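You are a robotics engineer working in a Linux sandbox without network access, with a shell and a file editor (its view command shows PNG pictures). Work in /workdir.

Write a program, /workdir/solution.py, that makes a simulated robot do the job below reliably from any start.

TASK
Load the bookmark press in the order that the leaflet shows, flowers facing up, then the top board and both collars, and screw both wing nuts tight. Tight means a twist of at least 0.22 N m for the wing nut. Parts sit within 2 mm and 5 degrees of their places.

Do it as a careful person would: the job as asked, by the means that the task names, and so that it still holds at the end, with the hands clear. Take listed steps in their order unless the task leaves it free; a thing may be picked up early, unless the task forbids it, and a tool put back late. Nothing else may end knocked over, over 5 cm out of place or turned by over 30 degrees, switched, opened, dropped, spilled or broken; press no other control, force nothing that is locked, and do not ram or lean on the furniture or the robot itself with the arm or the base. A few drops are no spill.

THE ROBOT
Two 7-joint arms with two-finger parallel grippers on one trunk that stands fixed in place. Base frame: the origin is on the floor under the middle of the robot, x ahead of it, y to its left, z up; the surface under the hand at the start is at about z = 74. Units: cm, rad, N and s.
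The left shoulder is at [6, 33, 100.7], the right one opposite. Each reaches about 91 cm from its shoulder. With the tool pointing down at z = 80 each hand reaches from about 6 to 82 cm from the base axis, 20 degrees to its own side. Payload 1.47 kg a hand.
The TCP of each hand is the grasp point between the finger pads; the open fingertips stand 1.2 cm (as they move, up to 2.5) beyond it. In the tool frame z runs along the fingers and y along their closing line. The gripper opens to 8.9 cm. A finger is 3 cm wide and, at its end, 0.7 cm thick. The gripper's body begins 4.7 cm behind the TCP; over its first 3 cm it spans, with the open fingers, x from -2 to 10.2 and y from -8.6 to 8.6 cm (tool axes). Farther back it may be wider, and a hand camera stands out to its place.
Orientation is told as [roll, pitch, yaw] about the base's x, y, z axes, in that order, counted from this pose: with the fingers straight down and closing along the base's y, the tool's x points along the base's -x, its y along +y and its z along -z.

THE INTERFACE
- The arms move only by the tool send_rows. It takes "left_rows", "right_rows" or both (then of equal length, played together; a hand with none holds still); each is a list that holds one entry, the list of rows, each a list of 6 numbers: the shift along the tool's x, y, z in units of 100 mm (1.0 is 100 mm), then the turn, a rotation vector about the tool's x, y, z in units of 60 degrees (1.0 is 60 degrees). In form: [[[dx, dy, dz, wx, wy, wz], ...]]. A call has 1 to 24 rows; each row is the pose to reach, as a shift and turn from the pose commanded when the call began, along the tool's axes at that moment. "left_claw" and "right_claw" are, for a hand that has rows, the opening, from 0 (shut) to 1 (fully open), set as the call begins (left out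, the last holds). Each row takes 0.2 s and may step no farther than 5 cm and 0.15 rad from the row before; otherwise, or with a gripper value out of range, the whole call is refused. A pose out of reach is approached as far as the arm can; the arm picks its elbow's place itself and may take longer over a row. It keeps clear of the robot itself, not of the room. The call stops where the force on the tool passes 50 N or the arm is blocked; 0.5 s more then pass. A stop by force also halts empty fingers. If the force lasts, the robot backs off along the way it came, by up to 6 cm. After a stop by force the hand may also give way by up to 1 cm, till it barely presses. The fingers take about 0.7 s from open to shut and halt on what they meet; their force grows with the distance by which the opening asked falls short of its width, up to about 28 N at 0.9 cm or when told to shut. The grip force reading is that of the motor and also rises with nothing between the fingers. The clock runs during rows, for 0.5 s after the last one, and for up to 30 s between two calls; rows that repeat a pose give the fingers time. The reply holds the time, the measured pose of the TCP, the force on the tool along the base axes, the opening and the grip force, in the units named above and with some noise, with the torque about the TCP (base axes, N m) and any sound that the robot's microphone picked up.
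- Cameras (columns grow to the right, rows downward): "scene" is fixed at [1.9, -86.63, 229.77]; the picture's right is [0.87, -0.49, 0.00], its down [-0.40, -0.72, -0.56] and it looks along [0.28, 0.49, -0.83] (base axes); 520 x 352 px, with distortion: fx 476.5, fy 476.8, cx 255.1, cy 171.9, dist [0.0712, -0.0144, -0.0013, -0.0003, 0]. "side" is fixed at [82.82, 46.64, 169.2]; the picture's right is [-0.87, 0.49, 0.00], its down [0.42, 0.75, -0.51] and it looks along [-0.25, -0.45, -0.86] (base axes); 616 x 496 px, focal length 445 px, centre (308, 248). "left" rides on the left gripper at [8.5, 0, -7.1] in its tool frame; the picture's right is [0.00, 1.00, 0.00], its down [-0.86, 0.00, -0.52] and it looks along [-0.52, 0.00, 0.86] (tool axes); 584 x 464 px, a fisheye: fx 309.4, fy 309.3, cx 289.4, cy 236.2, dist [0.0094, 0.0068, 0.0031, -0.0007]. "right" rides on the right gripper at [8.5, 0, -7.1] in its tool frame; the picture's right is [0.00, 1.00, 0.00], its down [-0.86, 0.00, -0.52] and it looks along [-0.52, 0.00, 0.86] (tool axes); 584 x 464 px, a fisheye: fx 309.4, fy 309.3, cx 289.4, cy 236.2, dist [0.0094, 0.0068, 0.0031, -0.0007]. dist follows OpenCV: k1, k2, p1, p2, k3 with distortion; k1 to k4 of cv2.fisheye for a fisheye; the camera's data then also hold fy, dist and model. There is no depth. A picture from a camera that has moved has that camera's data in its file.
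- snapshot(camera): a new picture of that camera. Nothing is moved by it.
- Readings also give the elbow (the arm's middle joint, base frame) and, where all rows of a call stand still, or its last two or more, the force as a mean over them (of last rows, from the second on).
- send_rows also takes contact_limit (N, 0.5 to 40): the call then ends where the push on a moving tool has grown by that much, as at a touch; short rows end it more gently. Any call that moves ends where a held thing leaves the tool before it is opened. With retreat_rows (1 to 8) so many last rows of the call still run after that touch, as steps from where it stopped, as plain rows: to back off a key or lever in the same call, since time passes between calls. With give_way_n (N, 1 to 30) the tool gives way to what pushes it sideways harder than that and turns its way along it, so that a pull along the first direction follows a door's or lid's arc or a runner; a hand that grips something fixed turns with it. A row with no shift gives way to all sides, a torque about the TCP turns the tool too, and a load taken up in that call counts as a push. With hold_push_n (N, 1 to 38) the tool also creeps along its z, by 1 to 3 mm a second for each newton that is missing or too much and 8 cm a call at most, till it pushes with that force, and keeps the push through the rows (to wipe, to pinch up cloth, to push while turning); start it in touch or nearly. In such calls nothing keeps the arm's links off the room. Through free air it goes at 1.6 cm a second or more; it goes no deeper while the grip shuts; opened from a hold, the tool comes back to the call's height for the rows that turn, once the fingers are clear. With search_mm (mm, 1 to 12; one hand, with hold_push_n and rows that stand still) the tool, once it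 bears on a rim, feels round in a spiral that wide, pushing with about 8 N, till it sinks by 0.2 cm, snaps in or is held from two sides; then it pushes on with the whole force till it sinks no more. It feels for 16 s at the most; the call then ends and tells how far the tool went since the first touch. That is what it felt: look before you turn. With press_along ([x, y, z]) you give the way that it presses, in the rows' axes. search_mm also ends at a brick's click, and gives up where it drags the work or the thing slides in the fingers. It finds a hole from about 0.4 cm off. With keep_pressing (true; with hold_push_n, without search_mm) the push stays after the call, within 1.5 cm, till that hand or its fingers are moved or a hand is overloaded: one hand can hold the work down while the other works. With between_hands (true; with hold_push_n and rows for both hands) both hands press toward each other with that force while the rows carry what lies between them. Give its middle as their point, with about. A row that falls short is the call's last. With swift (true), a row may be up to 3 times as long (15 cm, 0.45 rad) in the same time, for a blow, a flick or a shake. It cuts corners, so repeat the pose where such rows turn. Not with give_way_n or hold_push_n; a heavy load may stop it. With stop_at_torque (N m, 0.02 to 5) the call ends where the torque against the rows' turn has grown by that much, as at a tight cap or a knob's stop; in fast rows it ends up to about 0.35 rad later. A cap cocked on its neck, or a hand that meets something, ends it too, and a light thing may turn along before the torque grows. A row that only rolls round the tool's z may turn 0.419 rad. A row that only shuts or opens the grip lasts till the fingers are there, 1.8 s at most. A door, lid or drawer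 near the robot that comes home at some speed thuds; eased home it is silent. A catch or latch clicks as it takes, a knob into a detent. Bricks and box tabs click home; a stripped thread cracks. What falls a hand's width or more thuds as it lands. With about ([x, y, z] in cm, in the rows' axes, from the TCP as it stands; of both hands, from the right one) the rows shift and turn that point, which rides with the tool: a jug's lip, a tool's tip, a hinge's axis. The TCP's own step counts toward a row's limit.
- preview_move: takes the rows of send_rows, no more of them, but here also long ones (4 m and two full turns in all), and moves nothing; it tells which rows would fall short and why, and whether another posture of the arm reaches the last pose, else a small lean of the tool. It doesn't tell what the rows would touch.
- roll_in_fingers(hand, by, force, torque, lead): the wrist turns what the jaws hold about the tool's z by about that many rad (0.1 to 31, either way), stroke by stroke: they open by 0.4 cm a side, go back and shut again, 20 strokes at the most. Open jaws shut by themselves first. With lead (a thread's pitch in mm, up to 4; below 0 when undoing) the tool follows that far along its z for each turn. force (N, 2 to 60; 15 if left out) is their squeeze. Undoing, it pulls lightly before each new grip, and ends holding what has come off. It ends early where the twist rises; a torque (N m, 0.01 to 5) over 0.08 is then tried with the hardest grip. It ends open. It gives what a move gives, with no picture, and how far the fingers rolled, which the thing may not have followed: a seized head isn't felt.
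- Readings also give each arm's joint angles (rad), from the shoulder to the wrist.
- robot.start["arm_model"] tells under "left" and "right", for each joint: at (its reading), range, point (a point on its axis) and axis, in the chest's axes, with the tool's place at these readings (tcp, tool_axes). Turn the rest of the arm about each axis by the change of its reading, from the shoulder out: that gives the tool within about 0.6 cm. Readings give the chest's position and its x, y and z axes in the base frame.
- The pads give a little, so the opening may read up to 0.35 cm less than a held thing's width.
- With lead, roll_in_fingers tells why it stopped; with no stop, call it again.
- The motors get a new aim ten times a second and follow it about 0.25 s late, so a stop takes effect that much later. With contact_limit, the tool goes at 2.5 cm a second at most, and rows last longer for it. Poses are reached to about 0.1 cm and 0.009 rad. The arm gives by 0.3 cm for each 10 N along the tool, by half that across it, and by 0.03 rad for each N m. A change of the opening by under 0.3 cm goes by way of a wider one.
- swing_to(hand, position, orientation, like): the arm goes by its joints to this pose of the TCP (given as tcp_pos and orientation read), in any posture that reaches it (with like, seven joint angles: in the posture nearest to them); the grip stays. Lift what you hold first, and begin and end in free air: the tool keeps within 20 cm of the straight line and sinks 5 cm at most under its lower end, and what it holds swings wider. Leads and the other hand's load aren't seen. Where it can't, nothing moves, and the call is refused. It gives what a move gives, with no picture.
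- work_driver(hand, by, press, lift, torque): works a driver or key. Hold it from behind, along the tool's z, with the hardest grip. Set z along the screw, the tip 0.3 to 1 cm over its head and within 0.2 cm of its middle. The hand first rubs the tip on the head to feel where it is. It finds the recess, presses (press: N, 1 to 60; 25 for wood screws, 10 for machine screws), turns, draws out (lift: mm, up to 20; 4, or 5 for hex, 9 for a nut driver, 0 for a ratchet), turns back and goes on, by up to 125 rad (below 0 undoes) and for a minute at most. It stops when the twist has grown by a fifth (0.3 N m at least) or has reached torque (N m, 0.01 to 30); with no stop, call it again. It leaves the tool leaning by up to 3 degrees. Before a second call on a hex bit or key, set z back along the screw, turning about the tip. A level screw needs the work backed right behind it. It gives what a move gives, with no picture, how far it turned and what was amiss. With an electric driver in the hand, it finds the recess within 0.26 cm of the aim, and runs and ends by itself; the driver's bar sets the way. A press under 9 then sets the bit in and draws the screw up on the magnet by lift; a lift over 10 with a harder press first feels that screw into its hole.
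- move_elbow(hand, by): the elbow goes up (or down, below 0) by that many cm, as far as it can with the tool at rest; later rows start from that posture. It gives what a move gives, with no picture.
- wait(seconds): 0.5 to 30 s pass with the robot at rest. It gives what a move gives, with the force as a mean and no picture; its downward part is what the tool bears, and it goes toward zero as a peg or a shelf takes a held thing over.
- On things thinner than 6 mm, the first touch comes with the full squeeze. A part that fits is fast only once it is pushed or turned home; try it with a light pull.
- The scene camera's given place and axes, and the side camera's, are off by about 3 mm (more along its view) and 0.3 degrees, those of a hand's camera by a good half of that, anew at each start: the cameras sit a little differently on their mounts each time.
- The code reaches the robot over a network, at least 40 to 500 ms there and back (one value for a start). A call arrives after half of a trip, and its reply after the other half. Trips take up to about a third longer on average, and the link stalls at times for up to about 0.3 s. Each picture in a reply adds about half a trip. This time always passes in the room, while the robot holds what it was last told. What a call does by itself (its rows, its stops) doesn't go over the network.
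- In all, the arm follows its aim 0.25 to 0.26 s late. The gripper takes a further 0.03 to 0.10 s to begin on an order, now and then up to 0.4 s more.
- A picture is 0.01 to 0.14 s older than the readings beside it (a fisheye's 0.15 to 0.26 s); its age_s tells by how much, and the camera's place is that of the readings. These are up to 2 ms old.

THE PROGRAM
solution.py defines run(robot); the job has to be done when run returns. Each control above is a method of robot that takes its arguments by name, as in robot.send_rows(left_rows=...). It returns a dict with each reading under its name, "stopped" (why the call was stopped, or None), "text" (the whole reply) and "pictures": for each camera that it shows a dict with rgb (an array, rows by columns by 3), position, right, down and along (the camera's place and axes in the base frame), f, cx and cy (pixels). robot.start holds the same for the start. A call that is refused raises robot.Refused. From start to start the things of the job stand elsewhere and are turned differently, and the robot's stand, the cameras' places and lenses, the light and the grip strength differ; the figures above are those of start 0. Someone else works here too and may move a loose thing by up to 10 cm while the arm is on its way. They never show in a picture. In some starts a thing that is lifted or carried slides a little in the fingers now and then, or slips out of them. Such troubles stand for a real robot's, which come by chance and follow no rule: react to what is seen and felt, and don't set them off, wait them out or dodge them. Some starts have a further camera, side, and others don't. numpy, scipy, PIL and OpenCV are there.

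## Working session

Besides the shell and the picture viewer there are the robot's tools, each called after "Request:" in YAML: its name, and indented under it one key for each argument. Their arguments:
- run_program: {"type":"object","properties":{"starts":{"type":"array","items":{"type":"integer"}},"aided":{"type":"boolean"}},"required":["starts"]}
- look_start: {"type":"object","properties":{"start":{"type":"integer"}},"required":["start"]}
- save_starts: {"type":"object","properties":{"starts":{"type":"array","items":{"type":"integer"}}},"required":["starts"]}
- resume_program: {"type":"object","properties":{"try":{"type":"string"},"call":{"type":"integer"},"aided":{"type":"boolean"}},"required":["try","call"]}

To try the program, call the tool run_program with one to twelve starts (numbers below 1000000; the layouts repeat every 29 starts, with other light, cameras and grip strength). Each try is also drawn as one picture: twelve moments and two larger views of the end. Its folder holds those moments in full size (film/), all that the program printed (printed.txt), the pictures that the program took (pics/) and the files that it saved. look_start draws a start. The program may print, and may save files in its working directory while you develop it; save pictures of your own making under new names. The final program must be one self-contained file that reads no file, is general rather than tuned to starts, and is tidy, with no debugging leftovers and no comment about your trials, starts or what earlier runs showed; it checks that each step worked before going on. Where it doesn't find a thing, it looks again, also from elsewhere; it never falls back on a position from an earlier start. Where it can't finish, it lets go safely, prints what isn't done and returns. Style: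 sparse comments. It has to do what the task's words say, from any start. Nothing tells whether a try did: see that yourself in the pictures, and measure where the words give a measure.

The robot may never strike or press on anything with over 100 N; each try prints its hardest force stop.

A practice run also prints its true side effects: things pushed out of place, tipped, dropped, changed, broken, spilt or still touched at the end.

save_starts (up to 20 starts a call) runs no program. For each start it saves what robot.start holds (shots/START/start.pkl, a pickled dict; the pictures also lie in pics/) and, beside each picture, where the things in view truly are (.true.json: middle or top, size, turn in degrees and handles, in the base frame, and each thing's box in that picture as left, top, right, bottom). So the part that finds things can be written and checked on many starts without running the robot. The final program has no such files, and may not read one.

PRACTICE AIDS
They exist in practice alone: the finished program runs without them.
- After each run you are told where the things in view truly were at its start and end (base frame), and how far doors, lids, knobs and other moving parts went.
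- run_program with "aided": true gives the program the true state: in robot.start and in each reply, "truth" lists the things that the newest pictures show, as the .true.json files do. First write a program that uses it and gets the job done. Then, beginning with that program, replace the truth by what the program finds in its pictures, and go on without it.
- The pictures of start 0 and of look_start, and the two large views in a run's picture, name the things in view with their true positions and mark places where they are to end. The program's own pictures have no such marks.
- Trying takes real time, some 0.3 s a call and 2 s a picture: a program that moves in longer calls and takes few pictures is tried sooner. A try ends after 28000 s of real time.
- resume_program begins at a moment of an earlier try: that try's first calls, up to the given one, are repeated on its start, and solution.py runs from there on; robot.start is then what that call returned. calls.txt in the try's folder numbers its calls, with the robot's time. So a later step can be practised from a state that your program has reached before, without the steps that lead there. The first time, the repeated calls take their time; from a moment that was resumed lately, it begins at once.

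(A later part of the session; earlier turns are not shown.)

Request:
run_program:
  starts: [430,431,432,433,434,435,436,437,438,439,440,441]
  aided: true

```text
start 430: the program ran to its end; ended at 1363 s after 593 calls; force stops 0; side effects: none; picture: runs/025_start430/film.png
truly, at the start (base frame, cm): press base middle [51.0, 2.6, 77.6], turned 180.0 degrees; felt pad middle [66.6, 21.9, 75.4], turned -96.0 degrees; pink blotter middle [51.5, -38.9, 75.3], turned -77.0 degrees; corrugated card middle [50.3, 23.8, 75.4], turned -96.0 degrees; white blotter middle [58.4, 22.9, 75.3], turned -96.0 degrees; corrugated card middle [59.5, -37.0, 75.4], turned -77.0 degrees; blue blotter middle [43.5, -40.7, 75.3], turned -77.0 degrees; felt pad middle [67.5, -35.2, 75.4], turned -77.0 degrees; top board middle [74.7, 21.0, 75.8], turned -96.0 degrees; brass collar middle [68.3, -1.4, 74.5], turned -36.0 degrees; brass collar middle [62.2, -7.9, 74.5], turned 72.0 degrees; wing nut middle [57.1, -7.1, 75.0], turned -152.0 degrees; wing nut middle [49.1, -16.4, 75.0], turned -115.0 degrees; layer rest middle [55.5, -37.9, 74.6], turned -77.0 degrees; layer rest middle [62.5, 22.4, 74.6], turned -96.0 degrees
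truly, at the end (base frame, cm): press base middle [51.0, 2.6, 77.6], turned 180.0 degrees; felt pad middle [51.0, 2.4, 78.0], turned 0.0 degrees; pink blotter middle [50.9, 2.6, 76.2], turned 0.0 degrees; corrugated card middle [51.0, 2.4, 77.2], turned 0.0 degrees; white blotter middle [51.0, 2.5, 76.9], turned 0.0 degrees; corrugated card middle [51.0, 2.6, 76.6], turned 0.0 degrees; blue blotter middle [51.0, 2.4, 77.6], turned 0.0 degrees; felt pad middle [50.9, 2.5, 75.8], turned 0.0 degrees; top board middle [51.0, 2.4, 78.8], turned 0.0 degrees; brass collar middle [75.0, -1.1, 74.5], turned -21.0 degrees; brass collar middle [62.2, -7.9, 74.5], turned 72.0 degrees; wing nut middle [54.8, -1.7, 74.7], turned 160.0 degrees; wing nut middle [49.1, -16.4, 75.0], turned -115.0 degrees; layer rest middle [55.5, -37.9, 74.6], turned -77.0 degrees
['blue', 'felt', 'board', 'nut', 'FAILED nut: gave up']

start 431: the program ran to its end; ended at 887 s after 371 calls; force stops 0; side effects: none; picture: runs/025_start431/film.png
truly, at the start (base frame, cm): press base middle [58.6, -1.6, 77.6], turned -95.0 degrees; felt pad middle [61.8, 22.5, 75.4], turned -107.0 degrees; pink blotter middle [56.7, -34.1, 75.3], turned -98.0 degrees; corrugated card middle [46.1, 27.4, 75.4], turned -107.0 degrees; white blotter middle [54.0, 25.0, 75.3], turned -107.0 degrees; corrugated card middle [64.8, -35.2, 75.4], turned -98.0 degrees; blue blotter middle [48.6, -32.9, 75.3], turned -98.0 degrees; felt pad middle [73.0, -36.4, 75.4], turned -98.0 degrees; top board middle [69.6, 20.1, 75.8], turned -107.0 degrees; brass collar middle [41.8, 2.0, 74.5], turned 112.0 degrees; brass collar middle [65.5, -19.0, 74.5], turned 12.0 degrees; wing nut middle [71.2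, -8.4, 75.0], turned 33.0 degrees; wing nut middle [44.2, -6.4, 75.0], turned 96.0 degrees; layer rest middle [57.9, 23.7, 74.6], turned -107.0 degrees
truly, at the end (base frame, cm): press base middle [58.6, -1.6, 77.6], turned -95.0 degrees; felt pad middle [58.6, -1.7, 78.0], turned 85.0 degrees; pink blotter middle [58.5, -1.5, 76.2], turned -95.0 degrees; corrugated card middle [58.7, -1.7, 77.2], turned 85.0 degrees; white blotter middle [58.6, -1.6, 76.9], turned 85.0 degrees; corrugated card middle [58.7, -1.6, 76.6], turned -95.0 degrees; blue blotter middle [58.6, -1.6, 77.6], turned -95.0 degrees; felt pad middle [58.5, -1.5, 75.8], turned -95.0 degrees; top board middle [58.5, -1.7, 78.8], turned 85.0 degrees; brass collar middle [41.8, 2.0, 74.5], turned 112.0 degrees; brass collar middle [65.5, -19.0, 74.5], turned 12.0 degrees; wing nut middle [71.2, -8.4, 75.0], turned 33.0 degrees; wing nut middle [68.1, 9.0, 75.0], turned 150.0 degrees
['blue', 'felt', 'board', 'FAILED nut: ']

start 432: the program ran to its end; ended at 1409 s after 678 calls; force stops 0; side effects: none; picture: runs/025_start432/film.png
truly, at the start (base frame, cm): press base middle [54.4, 18.6, 77.6], turned 179.0 degrees; felt pad middle [69.2, 38.6, 75.4], turned -98.0 degrees; pink blotter middle [51.5, -4.2, 75.3], turned -105.0 degrees; corrugated card middle [52.9, 40.9, 75.4], turned -98.0 degrees; white blotter middle [61.0, 39.8, 75.3], turned -98.0 degrees; corrugated card middle [59.4, -6.4, 75.4], turned -105.0 degrees; blue blotter middle [43.6, -2.0, 75.3], turned -105.0 degrees; felt pad middle [67.3, -8.6, 75.4], turned -105.0 degrees; top board middle [86.2, 32.0, 74.6], turned 46.0 degrees; brass collar middle [74.3, 21.0, 74.5], turned 47.0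 degrees; brass collar middle [61.5, 25.5, 74.5], turned -139.0 degrees; wing nut middle [80.2, 3.8, 75.0], turned 150.0 degrees; wing nut middle [63.7, 12.5, 75.0], turned -167.0 degrees; layer rest middle [55.4, -5.3, 74.6], turned -105.0 degrees; layer rest middle [65.1, 39.2, 74.6], turned -98.0 degrees
truly, at the end (base frame, cm): press base middle [54.4, 18.6, 77.6], turned 179.0 degrees; felt pad middle [54.4, 18.7, 78.0], turned -1.0 degrees; pink blotter middle [54.4, 18.7, 76.2], turned 179.0 degrees; corrugated card middle [54.4, 18.6, 77.2], turned 179.0 degrees; white blotter middle [54.4, 18.7, 76.9], turned 179.0 degrees; corrugated card middle [54.5, 18.7, 76.6], turned 179.0 degrees; blue blotter middle [54.4, 18.7, 77.6], turned 179.0 degrees; felt pad middle [54.3, 18.6, 75.8], turned 179.0 degrees; top board middle [54.4, 18.7, 78.8], turned 179.0 degrees; brass collar middle [74.3, 21.0, 74.5], turned 47.0 degrees; brass collar middle [61.5, 25.5, 74.5], turned -138.0 degrees; wing nut middle [55.6, 14.6, 75.0], turned 28.0 degrees; wing nut middle [65.0, 12.6, 75.0], turned -168.0 degrees
['blue', 'felt', 'board', 'nut', 'nut', 'FAILED nut: gave up']

start 433: the program ran to its end; ended at 938 s after 436 calls; force stops 1, the hardest at 50 N; side effects: none; picture: runs/025_start433/film.png
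truly, at the start (base frame, cm): press base middle [60.5, 1.3, 77.6], turned 83.0 degrees; felt pad middle [58.6, 33.2, 75.4], turned -85.0 degrees; pink blotter middle [46.1, -29.1, 75.3], turned -106.0 degrees; corrugated card middle [42.3, 31.6, 75.4], turned -85.0 degrees; white blotter middle [50.5, 32.4, 75.3], turned -85.0 degrees; corrugated card middle [53.9, -31.4, 75.4], turned -106.0 degrees; blue blotter middle [38.2, -26.8, 75.3], turned -106.0 degrees; felt pad middle [61.8, -33.6, 75.4], turned -106.0 degrees; top board middle [66.8, 34.0, 75.8], turned -85.0 degrees; brass collar middle [39.1, -7.2, 74.5], turned 129.0 degrees; brass collar middle [55.7, 18.9, 74.5], turned 167.0 degrees; wing nut middle [47.2, 0.5, 75.0], turned 141.0 degrees; wing nut middle [73.0, -10.3, 75.0], turned 173.0 degrees; layer rest middle [50.0, -30.2, 74.6], turned -106.0 degrees; layer rest middle [54.6, 32.8, 74.6], turned -85.0 degrees
truly, at the end (base frame, cm): press base middle [60.5, 1.3, 77.6], turned 83.0 degrees; felt pad middle [60.4, 1.3, 78.0], turned -97.0 degrees; pink blotter middle [60.6, 1.2, 76.2], turned -97.0 degrees; corrugated card middle [60.5, 1.3, 77.2], turned -97.0 degrees; white blotter middle [60.4, 1.3, 76.9], turned -97.0 degrees; corrugated card middle [60.6, 1.3, 76.6], turned -97.0 degrees; blue blotter middle [60.5, 1.3, 77.6], turned -97.0 degrees; felt pad middle [60.6, 1.3, 75.8], turned -97.0 degrees; top board middle [60.5, 1.4, 78.8], turned -97.0 degrees; brass collar middle [39.1, -7.2, 74.5], turned 129.0 degrees; brass collar middle [55.7, 18.9, 74.5], turned 167.0 degrees; wing nut middle [53.8, -4.9, 74.6], turned 88.0 degrees; wing nut middle [73.0, -10.3, 75.0], turned 173.0 degrees; layer rest middle [50.0, -30.2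, 74.6], turned -106.0 degrees; layer rest middle [54.6, 32.8, 74.6], turned -85.0 degrees
['blue', 'felt', 'board', 'FAILED nut: gave up']

start 434: the program ran to its end; ended at 1277 s after 649 calls; force stops 0; side effects: none; picture: runs/025_start434/film.png
truly, at the start (base frame, cm): press base middle [61.3, 3.3, 77.6], turned -71.0 degrees; felt pad middle [63.9, 32.4, 75.4], turned -76.0 degrees; pink blotter middle [58.1, -29.9, 75.3], turned -87.0 degrees; corrugated card middle [48.0, 28.4, 75.4], turned -76.0 degrees; white blotter middle [55.9, 30.4, 75.3], turned -76.0 degrees; corrugated card middle [66.3, -29.5, 75.4], turned -87.0 degrees; blue blotter middle [49.9, -30.3, 75.3], turned -87.0 degrees; felt pad middle [74.5, -29.1, 75.4], turned -87.0 degrees; top board middle [83.1, 36.6, 74.6], turned 112.0 degrees; brass collar middle [42.8, 2.5, 74.5], turned 173.0 degrees; brass collar middle [50.2, -6.2, 74.5], turned -80.0 degrees; wing nut middle [78.1, -14.7, 75.0], turned 126.0 degrees; wing nut middle [47.9, -0.4, 75.0], turned -118.0 degrees
truly, at the end (base frame, cm): press base middle [61.4, 3.3, 77.6], turned -71.0 degrees; felt pad middle [63.9, 32.4, 75.4], turned -76.0 degrees; pink blotter middle [61.4, 3.3, 76.2], turned -71.0 degrees; corrugated card middle [61.5, 3.3, 77.0], turned -71.0 degrees; white blotter middle [61.4, 3.3, 77.3], turned -71.0 degrees; corrugated card middle [61.5, 3.3, 76.6], turned -71.0 degrees; blue blotter middle [49.9, -30.3, 75.3], turned -87.0 degrees; felt pad middle [61.4, 3.2, 75.8], turned -71.0 degrees; top board middle [83.1, 36.6, 74.6], turned 112.0 degrees; brass collar middle [42.8, 2.5, 74.5], turned 173.0 degrees; brass collar middle [50.2, -6.2, 74.5],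 turned -80.0 degrees; wing nut middle [78.1, -14.7, 75.0], turned 126.0 degrees; wing nut middle [50.0, 15.0, 75.0], turned 150.0 degrees
['FAILED white: no white is to be seen', 'nut', 'nut', 'nut']

start 435: the program ran to its end; ended at 1015 s after 432 calls; force stops 0; side effects: none; picture: runs/025_start435/film.png
truly, at the start (base frame, cm): press base middle [45.9, 0.6, 77.6], turned -161.0 degrees; felt pad middle [66.6, 26.7, 75.4], turned -99.0 degrees; pink blotter middle [51.1, -30.3, 75.3], turned -81.0 degrees; corrugated card middle [50.4, 29.4, 75.4], turned -99.0 degrees; white blotter middle [58.5, 28.1, 75.3], turned -99.0 degrees; corrugated card middle [59.2, -29.0, 75.4], turned -81.0 degrees; blue blotter middle [43.0, -31.6, 75.3], turned -81.0 degrees; felt pad middle [67.3, -27.6, 75.4], turned -81.0 degrees; top board middle [74.7, 25.4, 75.8], turned -99.0 degrees; brass collar middle [88.3, 27.1, 74.5], turned -155.0 degrees; brass collar middle [60.9, -2.5, 74.5], turned 4.0 degrees; wing nut middle [77.2, 3.5, 75.0], turned 58.0 degrees; wing nut middle [71.4, 8.8, 75.0], turned -34.0 degrees; layer rest middle [62.5, 27.4, 74.6], turned -99.0 degrees; layer rest middle [55.1, -29.6, 74.6], turned -81.0 degrees
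truly, at the end (base frame, cm): press base middle [45.9, 0.6, 77.6], turned -161.0 degrees; felt pad middle [46.0, 0.7, 78.0], turned -161.0 degrees; pink blotter middle [45.9, 0.5, 76.2], turned 19.0 degrees; corrugated card middle [45.8, 0.7, 77.2], turned -161.0 degrees; white blotter middle [45.9, 0.7, 76.9], turned -162.0 degrees; corrugated card middle [45.8, 0.7, 76.6], turned 19.0 degrees; blue blotter middle [46.0, 0.6, 77.6], turned 19.0 degrees; felt pad middle [46.0, 0.7, 75.8], turned 19.0 degrees; top board middle [45.9, 0.6, 78.8], turned -161.0 degrees; brass collar middle [88.3, 27.1, 74.5], turned -155.0 degrees; brass collar middle [60.9, -2.5, 74.5], turned 4.0 degrees; wing nut middle [77.2, 3.5, 75.0], turned 58.0 degrees; wing nut middle [37.5, 2.8, 74.6], turned -20.0 degrees; layer rest middle [55.1, -29.6, 74.6], turned -81.0 degrees
['blue', 'felt', 'board', 'FAILED nut: gave up']

start 436: the program ran to its end; ended at 1165 s after 545 calls; force stops 0; side effects: none; picture: runs/025_start436/film.png
truly, at the start (base frame, cm): press base middle [62.5, 11.7, 77.6], turned 9.0 degrees; felt pad middle [58.8, 36.0, 75.4], turned -82.0 degrees; pink blotter middle [51.0, -22.0, 75.3], turned -91.0 degrees; corrugated card middle [42.6, 33.7, 75.4], turned -82.0 degrees; white blotter middle [50.7, 34.9, 75.3], turned -82.0 degrees; corrugated card middle [59.2, -22.1, 75.4], turned -91.0 degrees; blue blotter middle [42.8, -21.9, 75.3], turned -91.0 degrees; felt pad middle [67.4, -22.2, 75.4], turned -91.0 degrees; top board middle [70.3, 43.9, 75.8], turned 61.0 degrees; brass collar middle [39.8, -5.0, 74.5], turned -176.0 degrees; brass collar middle [43.6, 7.7, 74.5], turned -95.0 degrees; wing nut middle [39.3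, 4.2, 75.0], turned 97.0 degrees; wing nut middle [63.2, -0.8, 75.0], turned -119.0 degrees; layer rest middle [54.8, 35.4, 74.6], turned -82.0 degrees; layer rest middle [55.1, -22.0, 74.6], turned -91.0 degrees
truly, at the end (base frame, cm): press base middle [62.5, 11.7, 77.6], turned 9.0 degrees; felt pad middle [62.5, 11.7, 78.0], turned 9.0 degrees; pink blotter middle [62.4, 11.7, 76.2], turned -171.0 degrees; corrugated card middle [62.6, 11.7, 76.6], turned 9.0 degrees; white blotter middle [62.6, 11.6, 76.9], turned 9.0 degrees; corrugated card middle [62.4, 11.6, 77.2], turned -171.0 degrees; blue blotter middle [62.6, 11.6, 77.6], turned -171.0 degrees; felt pad middle [62.5, 11.7, 75.8], turned -171.0 degrees; top board middle [62.4, 11.7, 78.8], turned -171.0 degrees; brass collar middle [39.8, -5.0, 74.5], turned -176.0 degrees; brass collar middle [43.6, 7.7, 74.5], turned -95.0 degrees; wing nut middle [68.1, 3.0, 75.0], turned 150.0 degrees; wing nut middle [63.5, -2.5, 75.0], turned 139.0 degrees; layer rest middle [54.8, 35.4, 74.6], turned -82.0 degrees
['blue', 'felt', 'board', 'nut', 'nut', 'FAILED nut: ']

start 437: the program ran to its end; ended at 661 s after 326 calls; force stops 0; side effects: none; picture: runs/025_start437/film.png
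truly, at the start (base frame, cm): press base middle [64.1, -2.7, 77.6], turned -107.0 degrees; felt pad middle [64.8, 24.2, 75.4], turned -87.0 degrees; pink blotter middle [59.8, -31.7, 75.3], turned -82.0 degrees; corrugated card middle [48.5, 23.4, 75.4], turned -87.0 degrees; white blotter middle [56.6, 23.8, 75.3], turned -87.0 degrees; corrugated card middle [67.9, -30.5, 75.4], turned -82.0 degrees; blue blotter middle [51.7, -32.8, 75.3], turned -82.0 degrees; felt pad middle [76.0, -29.4, 75.4], turned -82.0 degrees; top board middle [73.0, 24.7, 75.8], turned -87.0 degrees; brass collar middle [48.8, 7.0, 74.5], turned 128.0 degrees; brass collar middle [48.2, -12.3, 74.5], turned -104.0 degrees; wing nut middle [79.9, -8.2, 75.0], turned 11.0 degrees; wing nut middle [46.5, -1.9, 75.0], turned 33.0 degrees; layer rest middle [60.7, 24.0, 74.6], turned -87.0 degrees
truly, at the end (base frame, cm): press base middle [64.1, -2.7, 77.6], turned -107.0 degrees; felt pad middle [64.1, -2.7, 78.0], turned -107.0 degrees; pink blotter middle [64.1, -2.7, 76.2], turned 73.0 degrees; corrugated card middle [64.1, -2.6, 77.2], turned -107.0 degrees; white blotter middle [64.0, -2.6, 76.9], turned -107.0 degrees; corrugated card middle [64.1, -2.6, 76.6], turned 73.0 degrees; blue blotter middle [64.0, -2.7, 77.6], turned 73.0 degrees; felt pad middle [64.1, -2.7, 75.8], turned 73.0 degrees; top board middle [64.1, -2.6, 78.8], turned 73.0 degrees; brass collar middle [48.8, 7.0, 74.5], turned 128.0 degrees; brass collar middle [48.2, -12.3, 74.5], turned -104.0 degrees; wing nut middle [79.9, -8.2, 75.0], turned 11.0 degrees; wing nut middle [53.0, -15.0, 75.0], turned -30.0 degrees
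['blue', 'felt', 'board', 'FAILED nut: ']

start 438: the program ran to its end; ended at 1057 s after 478 calls; force stops 0; side effects: none; picture: runs/025_start438/film.png
truly, at the start (base frame, cm): press base middle [37.5, 16.4, 77.6], turned 162.0 degrees; felt pad middle [55.2, 38.7, 75.4], turned -111.0 degrees; pink blotter middle [48.1, -10.5, 75.3], turned -80.0 degrees; corrugated card middle [39.8, 44.6, 75.4], turned -111.0 degrees; white blotter middle [47.5, 41.7, 75.3], turned -111.0 degrees; corrugated card middle [56.2, -9.2, 75.4], turned -80.0 degrees; blue blotter middle [40.1, -11.9, 75.3], turned -80.0 degrees; felt pad middle [64.3, -7.8, 75.4], turned -80.0 degrees; top board middle [62.8, 35.8, 75.8], turned -111.0 degrees; brass collar middle [65.1, 13.4, 74.5], turned 87.0 degrees; brass collar middle [62.1, 9.3, 74.5], turned -58.0 degrees; wing nut middle [70.1, 10.8, 75.0], turned 47.0 degrees; wing nut middle [72.4, -5.4, 75.0], turned 82.0 degrees; layer rest middle [52.2, -9.8, 74.6], turned -80.0 degrees; layer rest middle [51.3, 40.2, 74.6], turned -111.0 degrees
truly, at the end (base frame, cm): press base middle [37.5, 16.4, 77.6], turned 162.0 degrees; felt pad middle [37.5, 16.4, 78.0], turned 162.0 degrees; pink blotter middle [37.6, 16.4, 76.2], turned 162.0 degrees; corrugated card middle [37.6, 16.4, 77.2], turned 162.0 degrees; white blotter middle [37.6, 16.4, 76.9], turned 162.0 degrees; corrugated card middle [37.5, 16.4, 76.6], turned 162.0 degrees; blue blotter middle [37.4, 16.3, 77.6], turned -18.0 degrees; felt pad middle [37.6, 16.5, 75.8], turned 162.0 degrees; top board middle [37.5, 16.5, 78.8], turned 162.0 degrees; brass collar middle [65.1, 13.4, 74.5], turned 87.0 degrees; brass collar middle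 [62.1, 9.3, 74.5], turned -58.0 degrees; wing nut middle [56.0, 15.0, 75.0], turned -30.0 degrees; wing nut middle [72.4, -5.4, 75.0], turned 82.0 degrees; layer rest middle [51.3, 40.2, 74.6], turned -111.0 degrees
['blue', 'felt', 'board', 'nut', 'nut', 'nut']

start 439: the program ran to its end; ended at 1356 s after 594 calls; force stops 0; side effects: none; picture: runs/025_start439/film.png
truly, at the start (base frame, cm): press base middle [45.7, 11.3, 77.6], turned 179.0 degrees; felt pad middle [59.4, 37.1, 75.4], turned -90.0 degrees; pink blotter middle [46.3, -20.9, 75.3], turned -104.0 degrees; corrugated card middle [43.0, 37.0, 75.4], turned -90.0 degrees; white blotter middle [51.2, 37.1, 75.3], turned -90.0 degrees; corrugated card middle [54.3, -22.9, 75.4], turned -104.0 degrees; blue blotter middle [38.4, -18.9, 75.3], turned -104.0 degrees; felt pad middle [62.3, -24.9, 75.4], turned -104.0 degrees; top board middle [67.6, 37.1, 75.8], turned -90.0 degrees; brass collar middle [77.8, 27.6, 74.5], turned 76.0 degrees; brass collar middle [62.3, 2.7, 74.5], turned 87.0 degrees; wing nut middle [75.6, 8.6, 75.0], turned -165.0 degrees; wing nut middle [71.5, 2.9, 75.0], turned 103.0 degrees; layer rest middle [50.3, -21.9, 74.6], turned -104.0 degrees; layer rest middle [55.3, 37.1, 74.6], turned -90.0 degrees
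truly, at the end (base frame, cm): press base middle [45.6, 11.2, 77.6], turned 178.0 degrees; felt pad middle [45.7, 11.3, 78.0], turned 178.0 degrees; pink blotter middle [45.7, 11.2, 76.2], turned 178.0 degrees; corrugated card middle [45.7, 11.1, 77.2], turned 179.0 degrees; white blotter middle [45.5, 11.1, 76.9], turned 179.0 degrees; corrugated card middle [45.5, 11.2, 76.6], turned 179.0 degrees; blue blotter middle [45.8, 11.1, 77.6], turned 178.0 degrees; felt pad middle [45.7, 11.3, 75.8], turned 179.0 degrees; top board middle [45.7, 11.2, 78.8], turned -2.0 degrees; brass collar middle [77.8, 27.6, 74.5], turned 76.0 degrees; brass collar middle [62.3, 2.7, 74.5], turned 87.0 degrees; wing nut middle [75.6, 8.6, 75.0], turned -165.0 degrees; wing nut middle [48.3, 6.8, 74.6], turned -32.0 degrees; layer rest middle [55.3, 37.1, 74.6], turned -90.0 degrees; layer rest middle [50.4, -21.8, 74.6], turned -104.0 degrees
['blue', 'felt', 'board', 'nut', 'FAILED nut: gave up']

start 440: the program ran to its end; ended at 1139 s after 543 calls; force stops 0; side effects: none; picture: runs/025_start440/film.png
truly, at the start (base frame, cm): press base middle [45.4, -8.1, 77.6], turned -67.0 degrees; felt pad middle [65.4, 17.4, 75.4], turned -94.0 degrees; pink blotter middle [58.5, -39.2, 75.3], turned -96.0 degrees; corrugated card middle [49.1, 18.6, 75.4], turned -94.0 degrees; white blotter middle [57.2, 18.0, 75.3], turned -94.0 degrees; corrugated card middle [66.6, -40.1, 75.4], turned -96.0 degrees; blue blotter middle [50.3, -38.3, 75.3], turned -96.0 degrees; felt pad middle [74.8, -41.0, 75.4], turned -96.0 degrees; top board middle [88.1, 21.3, 74.6], turned 29.0 degrees; brass collar middle [67.6, -17.2, 74.5], turned 20.0 degrees; brass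 collar middle [60.2, -11.6, 74.5], turned -163.0 degrees; wing nut middle [73.2, -8.6, 75.0], turned 6.0 degrees; wing nut middle [78.6, -25.3, 75.0], turned -154.0 degrees; layer rest middle [61.3, 17.7, 74.6], turned -94.0 degrees; layer rest middle [62.5, -39.7, 74.6], turned -96.0 degrees
truly, at the end (base frame, cm): press base middle [45.6, -8.0, 77.6], turned -67.0 degrees; felt pad middle [45.6, -8.0, 78.0], turned -66.0 degrees; pink blotter middle [45.5, -7.9, 76.2], turned 113.0 degrees; corrugated card middle [45.6, -8.1, 76.6], turned -67.0 degrees; white blotter middle [45.5, -8.0, 76.9], turned -67.0 degrees; corrugated card middle [45.4, -7.9, 77.2], turned 113.0 degrees; blue blotter middle [45.7, -7.9, 77.6], turned 113.0 degrees; felt pad middle [45.6, -8.1, 75.8], turned 113.0 degrees; top board middle [45.7, -8.0, 78.8], turned 114.0 degrees; brass collar middle [67.6, -17.2, 74.5], turned 20.0 degrees; brass collar middle [60.2, -11.6, 74.5], turned -163.0 degrees; wing nut middle [59.0, -21.1, 75.0], turned 1.0 degrees; wing nut middle [78.6, -25.3, 75.0], turned -154.0 degrees
['blue', 'felt', 'board', 'nut', 'nut', 'nut']

start 441: the program ran to its end; ended at 1258 s after 501 calls; force stops 0; side effects: none; picture: runs/025_start441/film.png
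truly, at the start (base frame, cm): press base middle [37.9, 9.0, 77.6], turned 33.0 degrees; felt pad middle [55.6, 37.1, 75.4], turned -72.0 degrees; pink blotter middle [54.5, -24.8, 75.3], turned -76.0 degrees; corrugated card middle [40.0, 31.9, 75.4], turned -72.0 degrees; white blotter middle [47.8, 34.5, 75.3], turned -72.0 degrees; corrugated card middle [62.5, -22.8, 75.4], turned -76.0 degrees; blue blotter middle [46.6, -26.8, 75.3], turned -76.0 degrees; felt pad middle [70.4, -20.9, 75.4], turned -76.0 degrees; top board middle [81.9, 42.8, 74.6], turned -76.0 degrees; brass collar middle [66.0, 19.6, 74.5], turned -19.0 degrees; brass collar middle [69.9, 2.9, 74.5], turned 56.0 degrees; wing nut middle [66.0, 7.9, 75.0], turned 40.0 degrees; wing nut middle [71.6, -3.5, 75.0], turned 148.0 degrees; layer rest middle [58.5, -23.8, 74.6], turned -76.0 degrees; layer rest middle [51.7, 35.8, 74.6], turned -72.0 degrees
truly, at the end (base frame, cm): press base middle [37.9, 9.0, 77.6], turned 33.0 degrees; felt pad middle [37.8, 9.1, 78.0], turned 33.0 degrees; pink blotter middle [37.9, 9.1, 76.2], turned 33.0 degrees; corrugated card middle [38.1, 9.0, 77.2], turned 33.0 degrees; white blotter middle [37.9, 8.9, 76.9], turned 33.0 degrees; corrugated card middle [37.9, 8.9, 76.6], turned 33.0 degrees; blue blotter middle [37.9, 9.0, 77.6], turned 33.0 degrees; felt pad middle [37.9, 9.1, 75.8], turned 33.0 degrees; top board middle [37.9, 9.0, 78.8], turned 33.0 degrees; brass collar middle [66.0, 19.6, 74.5], turned -19.0 degrees; brass collar middle [69.9, 2.9, 74.5], turned 56.0 degrees; wing nut middle [53.1, -2.9, 75.0], turned 150.0 degrees; wing nut middle [71.6, -3.5, 75.0], turned 148.0 degrees; layer rest middle [51.7, 35.8, 74.6], turned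 -72.0 degrees
['blue', 'felt', 'board', 'nut', 'nut', 'nut']
```

```bash
cd /workdir; cp dev/final_v7.py solution.py; grep -av " mv " runs/025_start434/log.txt | awk -F'[][]' '$2>=31 && $2<=215' | grep -av "studs\|\] tip" | cut -c1-200 | head -90
```

```text
[31]  thing felt [63.816 32.353 75.198] yaw 104 tilt 0.1 6.905
[31]  thing board [83.126 36.58  74.008] yaw 112 tilt 1.7 2.984
[31]  thing pink [ 58.077 -29.947  75.209] yaw 93 tilt 0.0 6.889
[31]  thing card [ 66.296 -29.593  75.203] yaw 93 tilt 0.0 4.962
[31]  thing felt [ 74.507 -29.235  75.205] yaw 93 tilt 0.0 2.922
[31]  thing blue [ 49.882 -30.312  75.212] yaw 93 tilt 0.0 5.889
[31]  thing white [55.88  30.347 75.208] yaw 104 tilt 0.1 5.903
[31]  thing card [47.91  28.353 75.207] yaw 104 tilt 0.1 4.734
[31]  thing collar [42.761  2.483 74.   ] yaw -0 tilt 0.0 4.890
[31]  thing collar [50.251 -6.256 74.   ] yaw -0 tilt 0.0 5.416
[31]  thing nut [47.914 -0.395 74.   ] yaw 62 tilt 0.0 4.278
[31]  thing nut [ 78.064 -14.682  74.   ] yaw 126 tilt 0.0 2.212
[31]  thing rest [ 62.173 -29.761  74.   ] yaw 93 tilt 0.0 8.000
[31]  thing rest [59.839 31.355 74.   ] yaw 104 tilt 0.1 7.000
[31]  thing base [61.307  3.279 73.997] yaw 109 tilt 0.0 6.641
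[31] leaflet [85.   1.5 74. ] fix [array([-0.061, -0.06 , -0.367, -0.001, -0.001,  0.002]), array([-0.008, -0.002, -0.156, -0.   , -0.   , -0.002])]
[31] fetch felt [ 74.507 -29.235  75.205] right True cost 0.000 skew 0.000 [0.    0.    1.885]
[36] seen felt [ 74.463 -29.203  75.193] [-0.044  0.032 -0.011] dyaw -0.002 tilt 0.001 {0:1.000 1:1.000 2:0.906 3:0.286 4:1.000 5:1.000}
[42] held felt q 0.945 [0.01  0.007 1.823] rv [ 0.    -0.001 -0.004] {0:1.000 2:0.955 5:0.917}
[44] held felt q 0.881 [-0.027 -0.018  1.887] rv [ 0.     0.002 -0.004] {0:1.000 2:1.000 3:1.000 5:0.750}
[46] held felt q 0.921 [-0.023 -0.034  1.882] rv [ 0.     0.003 -0.005] {0:1.000 2:1.000 3:1.000 5:0.833}
[50] lid felt [-0.031 -0.013 -0.011] -0.003 {0:1.000 1:0.857 2:0.938 3:1.000 4:0.667 5:0.750} felt
[50] DONE felt
[50] fetch pink [ 58.077 -29.947  75.209] right True cost 0.000 skew 0.000 [0.    0.    1.885]
[52] seen pink [ 58.088 -29.945  75.198] [ 0.01   0.002 -0.01 ] dyaw -0.000 tilt 0.000 {0:1.000 1:1.000 2:1.000 3:1.000 4:0.833 5:1.000}
[58] held pink q 1.000 [-0.023  0.015  1.863] rv [-0.    -0.001 -0.003] {0:1.000 2:1.000 3:1.000 5:1.000}
[60] held pink q 1.000 [-0.026 -0.01   2.314] rv [-0. -0. -0.] {0:1.000 2:1.000 3:1.000 4:1.000 5:1.000}
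[62] held pink q 1.000 [-0.044  0.007  2.29 ] rv [-0.    -0.     0.001] {0:1.000 2:1.000 3:1.000 4:1.000 5:1.000}
[64] held pink q 0.927 [-0.02  -0.002  2.305] rv [-0.001 -0.001  0.   ] {0:1.000 2:1.000 3:1.000 4:0.833 5:1.000}
[68] lid pink [0.092 0.    0.006] 0.002 {0:0.938 1:0.429 2:0.875 3:1.000 4:0.833 5:1.000} pink
[68] DONE pink
[68] fetch card [ 66.296 -29.593  75.203] right True cost 0.000 skew 0.000 [0.    0.    1.885]
[70] seen card [ 66.284 -29.543  75.194] [-0.011  0.05  -0.009] dyaw -0.001 tilt 0.000 {0:0.938 1:1.000 2:1.000 3:1.000 4:1.000 5:1.000}
[76] held card q 0.802 [0.131 0.036 1.94 ] rv [-0.    -0.008 -0.001] {0:0.727 2:0.773 5:1.000}
[78] LOST card [ 64.715 -15.586  83.29 ]
[84] fallen [ 65.109 -17.519  75.326] 0.036 0.985 ['card', 'card', 'card']
[84] searched card [('card', array([47.91 , 28.353, 75.207]), 0.0, 4.73), ('card', array([ 65.109, -17.519,  75.326]), 0.04, 0.99)]
[84] fetch card [ 65.109 -17.519  75.326] right True cost 0.000 skew 0.000 [0.    0.    1.885]
[90] seen card [ 65.159 -17.52   75.31 ] [ 0.049 -0.001 -0.017] dyaw -0.001 tilt 0.018 {0:1.000 1:1.000 2:1.000 3:1.000 4:1.000 5:1.000}
[96] held card q 0.856 [-0.078  0.009  1.859] rv [0.    0.006 0.   ] {0:0.714 2:0.955 3:1.000 5:1.000}
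[98] held card q 0.819 [-0.047 -0.018  1.846] rv [ 0.     0.001 -0.   ] {0:1.000 2:0.810 3:0.833 5:0.750}
[100] held card q 0.816 [-0.067 -0.008  1.831] rv [0.    0.003 0.   ] {0:0.952 2:0.714 3:0.857 5:0.917}
[104] lid card [-0.016  0.037 -0.   ] 0.002 {0:0.906 1:0.571 2:0.250 3:0.000 4:0.833 5:0.667} card
[106] lid card [0.004 0.    0.003] 0.004 {0:0.750 1:0.643 2:0.281 3:0.000 4:0.833 5:0.417} card
[106] LOST card [61.369  3.248 76.4  ]
[108] lid card [0.025 0.013 0.01 ] 0.003 {0:0.781 1:0.571 2:0.344 3:0.357 4:0.833 5:0.417} card
[110] lid card [ 0.028  0.045 -0.002] 0.004 {0:0.719 1:0.643 2:0.469 3:0.071 4:0.833 5:0.333} card
[117] fallen [61.348  3.308 76.574] 0.041 0.751 ['card', 'card', 'card']
[124] fallen [59.037  1.133 76.528] 1.345 0.660 ['card']
[124] fallen [58.906  3.654 75.095] 1.312 0.652 ['card']
[124] searched card [('card', array([47.91 , 28.353, 75.207]), 0.0, 4.73), ('card', array([58.906,  3.654, 75.095]), 1.31, 0.65)]
[129] LOST card [56.885  2.974 72.537]
[135] fallen [61.27   3.401 76.584] 0.048 0.653 ['card', 'card', 'card']
[149] fallen [63.418  4.282 75.976] 1.160 0.690 []
[149] fallen [62.202  5.566 74.751] 1.173 0.683 ['card']
[149] fallen [63.171  3.41  75.098] 1.170 0.678 []
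[149] fallen [63.361  2.349 74.819] 1.165 0.658 []
[149] fallen [62.638  5.134 75.438] 1.147 0.657 []
[149] searched card [('card', array([47.91 , 28.353, 75.207]), 0.0, 4.73), ('card', array([62.202,  5.566, 74.751]), 1.17, 0.68)]
[154] LOST card [63.91   6.07  72.282]
[160] fallen [61.517  3.321 76.731] 0.074 0.660 ['card', 'card', 'card']
[166] fallen [63.75   4.739 76.598] 1.163 0.841 []
[166] fallen [63.024  4.953 75.579] 1.166 0.809 []
[166] fallen [62.836  2.427 74.063] 1.136 0.804 []
[166] fallen [63.256  2.974 75.118] 1.110 0.751 []
[166] fallen [64.643  4.754 78.25 ] 1.085 0.736 []
[166] fallen [63.574  3.495 76.597] 0.985 0.706 []
[166] fallen [62.487  5.822 76.008] 1.013 0.665 []
[173] fallen [58.41   3.454 76.353] 1.296 0.694 []
[173] fallen [56.257 10.844 75.182] 1.340 0.684 ['card']
[173] fallen [58.916  1.493 76.759] 1.292 0.660 []
[173] searched card [('card', array([47.91 , 28.353, 75.207]), 0.0, 4.73), ('card', array([56.257, 10.844, 75.182]), 1.34, 0.68)]
[179] LOST card [52.29  15.798 72.498]
[185] fallen [55.886 30.313 75.193] 0.001 0.977 ['white', 'white', 'white']
[185] fallen [47.918 28.37  75.196] 0.001 0.948 ['card', 'card', 'card']
[185] fallen [61.337  3.237 76.595] 0.072 0.762 ['card', 'card', 'card']
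```

```bash
cd /workdir; n=$(grep -an "50 N\|force on\|passed" runs/025_start433/log.txt | head -1 | cut -d: -f1); sed -n "$((n-8)),$((n+4))p" runs/025_start433/log.txt | cut -c1-230; grep -ah "tip over" runs/025_*/log.txt; for s in 431 436 437; do grep -a -B4 FAILED runs/025_start$s/log.txt | cut -c1-200; done
```

```text
[144] searched blue [('blue', array([65.152, -0.287, 75.435]), 0.62, 0.99)]
[144] shove blue [65.152 -0.287 75.435] 0.616 10.000 -1.000 0.000 0.000 -1.570 right [66.333  9.643 74.   ]
[145]  mv r 12 [ 63.61 -13.12  81.42] err [-0.03 -0.12 -0.04] op 8.90 F [-0.6  0.3  0. ] Tz 0.02 sag 0.21 J7 0.31 {right_claw:1.000} 
[147]  mv r 10 [ 58.71 -12.51  85.37] err [ 0.04 -0.07 -0.07] op 8.90 F [ 1.2 -0.1 -0.6] Tz -0.02 sag 0.18 J7 0.35 {right_claw:1.000} 
[149]  mv r 10 [ 63.56 -13.07  81.49] err [-0.07 -0.03  0.05] op 8.90 F [ 0.5 -0.2  0.4] Tz 0.02 sag 0.22 J7 0.30 {right_claw:1.000} 
[149] seen blue [65.116 -0.257 75.425] [-0.035  0.03  -0.01 ] dyaw -0.002 tilt 0.605 {0:1.000 1:1.000 2:1.000 4:1.000}
[150]  mv r 4 [ 63.57 -13.08  81.5 ] err [-0.03 -0.02  0.04] op 0.00 F [ 0.  -0.2  0.3] Tz -0.03 sag 0.22 J7 0.30 {right_claw:0.000} 
[151]  mv r 10 [ 63.7  -13.06  78.05] err [ 0.06 -0.06  0.09] op 0.00 F [0.6 0.  0.4] Tz -0.02 sag 0.24 J7 0.29  
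[152]  mv r 6 [ 63.65 -13.03  76.46] err [ 0.01 -0.03  0.2 ] op 0.00 F [0.6 0.5 0. ] Tz 0.02 sag 0.23 J7 0.29 {contact_limit:2} stopped in row 6 (right hand): the force on the tool changed by as much as was asked; the 
[153]  mv r 24 [64.87 -2.73 76.43] err [ 0.06  0.01 -0.03] op 0.00 F [ 0.1 -0.3  1.1] Tz -0.02 sag 0.25 J7 0.47 {hold_push_n:2 press_along:[1.0956792401154487e-06, -0.0006460918951906828, 0.9999997912820096]} 
[154]  mv r 11 [64.83 -2.78 81.41] err [ 0.   -0.04 -0.01] op 0.00 F [ 0.8  0.9 -0.3] Tz -0.01 sag 0.23 J7 0.48  
[154] LOST blue [66.333  9.643 74.   ]
[155]  mv r 20 [ 26.96 -45.98 102.07] err [-0.04  0.02  0.07] op 8.87 F [-0.5  0.  -0.2] Tz 0.05 sag 0.66 J7 0.51 {right_claw:1.000} 
[131] tip over blue [63.782 -0.14  76.219] 0.998 0.400 0.000 0.000 0.000 left
[124] tip over card [58.906  3.654 75.095] 1.312 0.900 0.000 0.000 0.000 left
[149] tip over card [62.202  5.566 74.751] 1.173 0.400 0.000 0.000 0.000 left
[173] tip over card [56.257 10.844 75.182] 1.340 1.500 0.000 0.000 -6.000 left
[138] tip over blue [44.779 -2.919 76.376] 1.094 0.900 0.000 0.000 0.000 left
[239] tip over felt [46.059 -3.006 76.141] 0.980 0.400 0.000 0.000 0.000 left
[251] tip over felt [46.035 -3.026 76.135] 0.970 0.400 0.000 0.000 0.000 left
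[263] tip over felt [46.115 -3.087 76.125] 0.947 0.400 0.350 0.000 0.000 left
[136] tip over blue [59.901 14.734 76.223] 0.956 0.400 0.000 0.000 0.000 left
[230] tip over felt [58.35  15.064 76.096] 0.909 0.400 0.350 -1.570 -6.000 left
[265] tip over felt [69.034 15.199 76.415] 1.263 1.500 0.350 1.570 -6.000 left
[207] tip over felt [42.408 19.059 76.16 ] 0.944 0.400 0.000 0.000 0.000 right
[358]  mv l 7 [72.2   8.44 91.56] err [-0.26 -0.07 -2.33] op 1.49 F [ 0.2  0.4 -0.3] Tz 0.00 sag 0.04 J7 -0.04  
[360] elbow 0.041 [-0.001  0.01  -0.041] time_s: 859.4left_tcp_pos: [72.2, 8.45, 91.53]left_orientation: [-0.002, 0.002, 2.728]left_ft_force: [-0.6, 0.3, -0.4]left_wrist_torque: [0.0, 0.02, 0.03]left_
[361] TEXT left hand out of reach, approached as far as the arm can: row 1 (row 1: the arm is stretched; short by 1.4 cm and 0.035 rad)
[361]  mv l 7 [72.3   8.56 91.63] err [-2.65 -1.08 -0.37] op 1.49 F [-0.6 -0.1  0.5] Tz -0.04 sag 0.01 J7 -0.04  
[362] FAILED nut 
[533]  mv l 7 [70.4   3.16 89.81] err [-0.2   0.23 -2.38] op 1.47 F [-0.1  0.9  0.1] Tz -0.01 sag 0.21 J7 -0.38  
[535] elbow 0.352 [-0.001 -0.089  0.069] time_s: 1145.5left_tcp_pos: [70.4, 3.07, 89.89]left_orientation: [0.0, 0.003, 2.379]left_ft_force: [-0.5, 0.0, -0.2]left_wrist_torque: [-0.03, -0.02, 0.0]left_
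[536] TEXT left hand out of reach, approached as far as the arm can: row 1 (row 1: joint 3 at its end (1 is at the shoulder); short by 4.1 cm and 0.122 rad)
[536]  mv l 8 [70.42  2.86 89.91] err [-3.63  6.94 -2.09] op 1.47 F [-0.3  0.3 -0.3] Tz 0.00 sag 0.14 J7 -0.36  
[537] FAILED nut 
[314]  mv l 7 [ 57.18 -16.06  89.79] err [-0.23  0.08 -2.28] op 1.45 F [-0.8 -0.2  0.1] Tz -0.02 sag 0.12 J7 0.26  
[316] elbow 0.121 [-0.021  0.01  -0.051] time_s: 641.2left_tcp_pos: [57.16, -16.05, 89.75]left_orientation: [0.0, -0.002, 2.669]left_ft_force: [0.3, -0.5, -0.3]left_wrist_torque: [-0.02, -0.05, 0.05]l
[317] TEXT left hand out of reach, approached as far as the arm can: row 1 (row 1: the arm is stretched; short by 1.8 cm and 0.087 rad)
[317]  mv l 9 [ 57.24 -16.1   89.83] err [-3.31  4.34 -2.17] op 1.45 F [ 0.   1.  -0.9] Tz 0.02 sag 0.26 J7 0.25  
[318] FAILED nut 
```

```bash
cd /workdir; python - <<'EOF'
import cv2,numpy as np,glob
ims=[cv2.imread(f)[100:800,250:950] for f in sorted(glob.glob('/workdir/runs/025_start434/d10[46]_lid.jpg'))]
cv2.imwrite('/workdir/view/a.png',np.hstack(ims))
EOF
grep -a "stopped" runs/025_start433/log.txt | grep -av "as much as was asked" | cut -c1-260; grep -a "F \[" runs/025_start433/log.txt | awk -F'F \\[' '{split($2,a,"]"); n=split(a[1],b," "); s=0; for(i=1;i<=n;i++) s+=b[i]*b[i]; if (s>100) print}' | cut -c1-250; grep -a "TEXT" runs/025_start433/log.txt | cut -c1-200
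```

```text
[178]  mv l 9 [68.42 15.33 78.79] err [-0.02  0.02 -0.01] op 0.00 F [-0.6  0.5 -0.4] Tz 0.00 sag 0.11 J7 -1.50  stopped in row 9 (left hand): the held thing left the tool; the commanded pose is now the 
[242]  mv l 23 [52.56 -4.96 77.03] err [1.47 5.35 0.03] op 2.05 F [ 0.  -0.4  0.2] Tz -0.01 sag 0.29 J7 -0.07 {hold_push_n:4 press_along:[1.994887060546088e-06, -0.0012897215613353705, 0.9999991683068113]} stopped in row 12 (left hand): the force on the tool p
```

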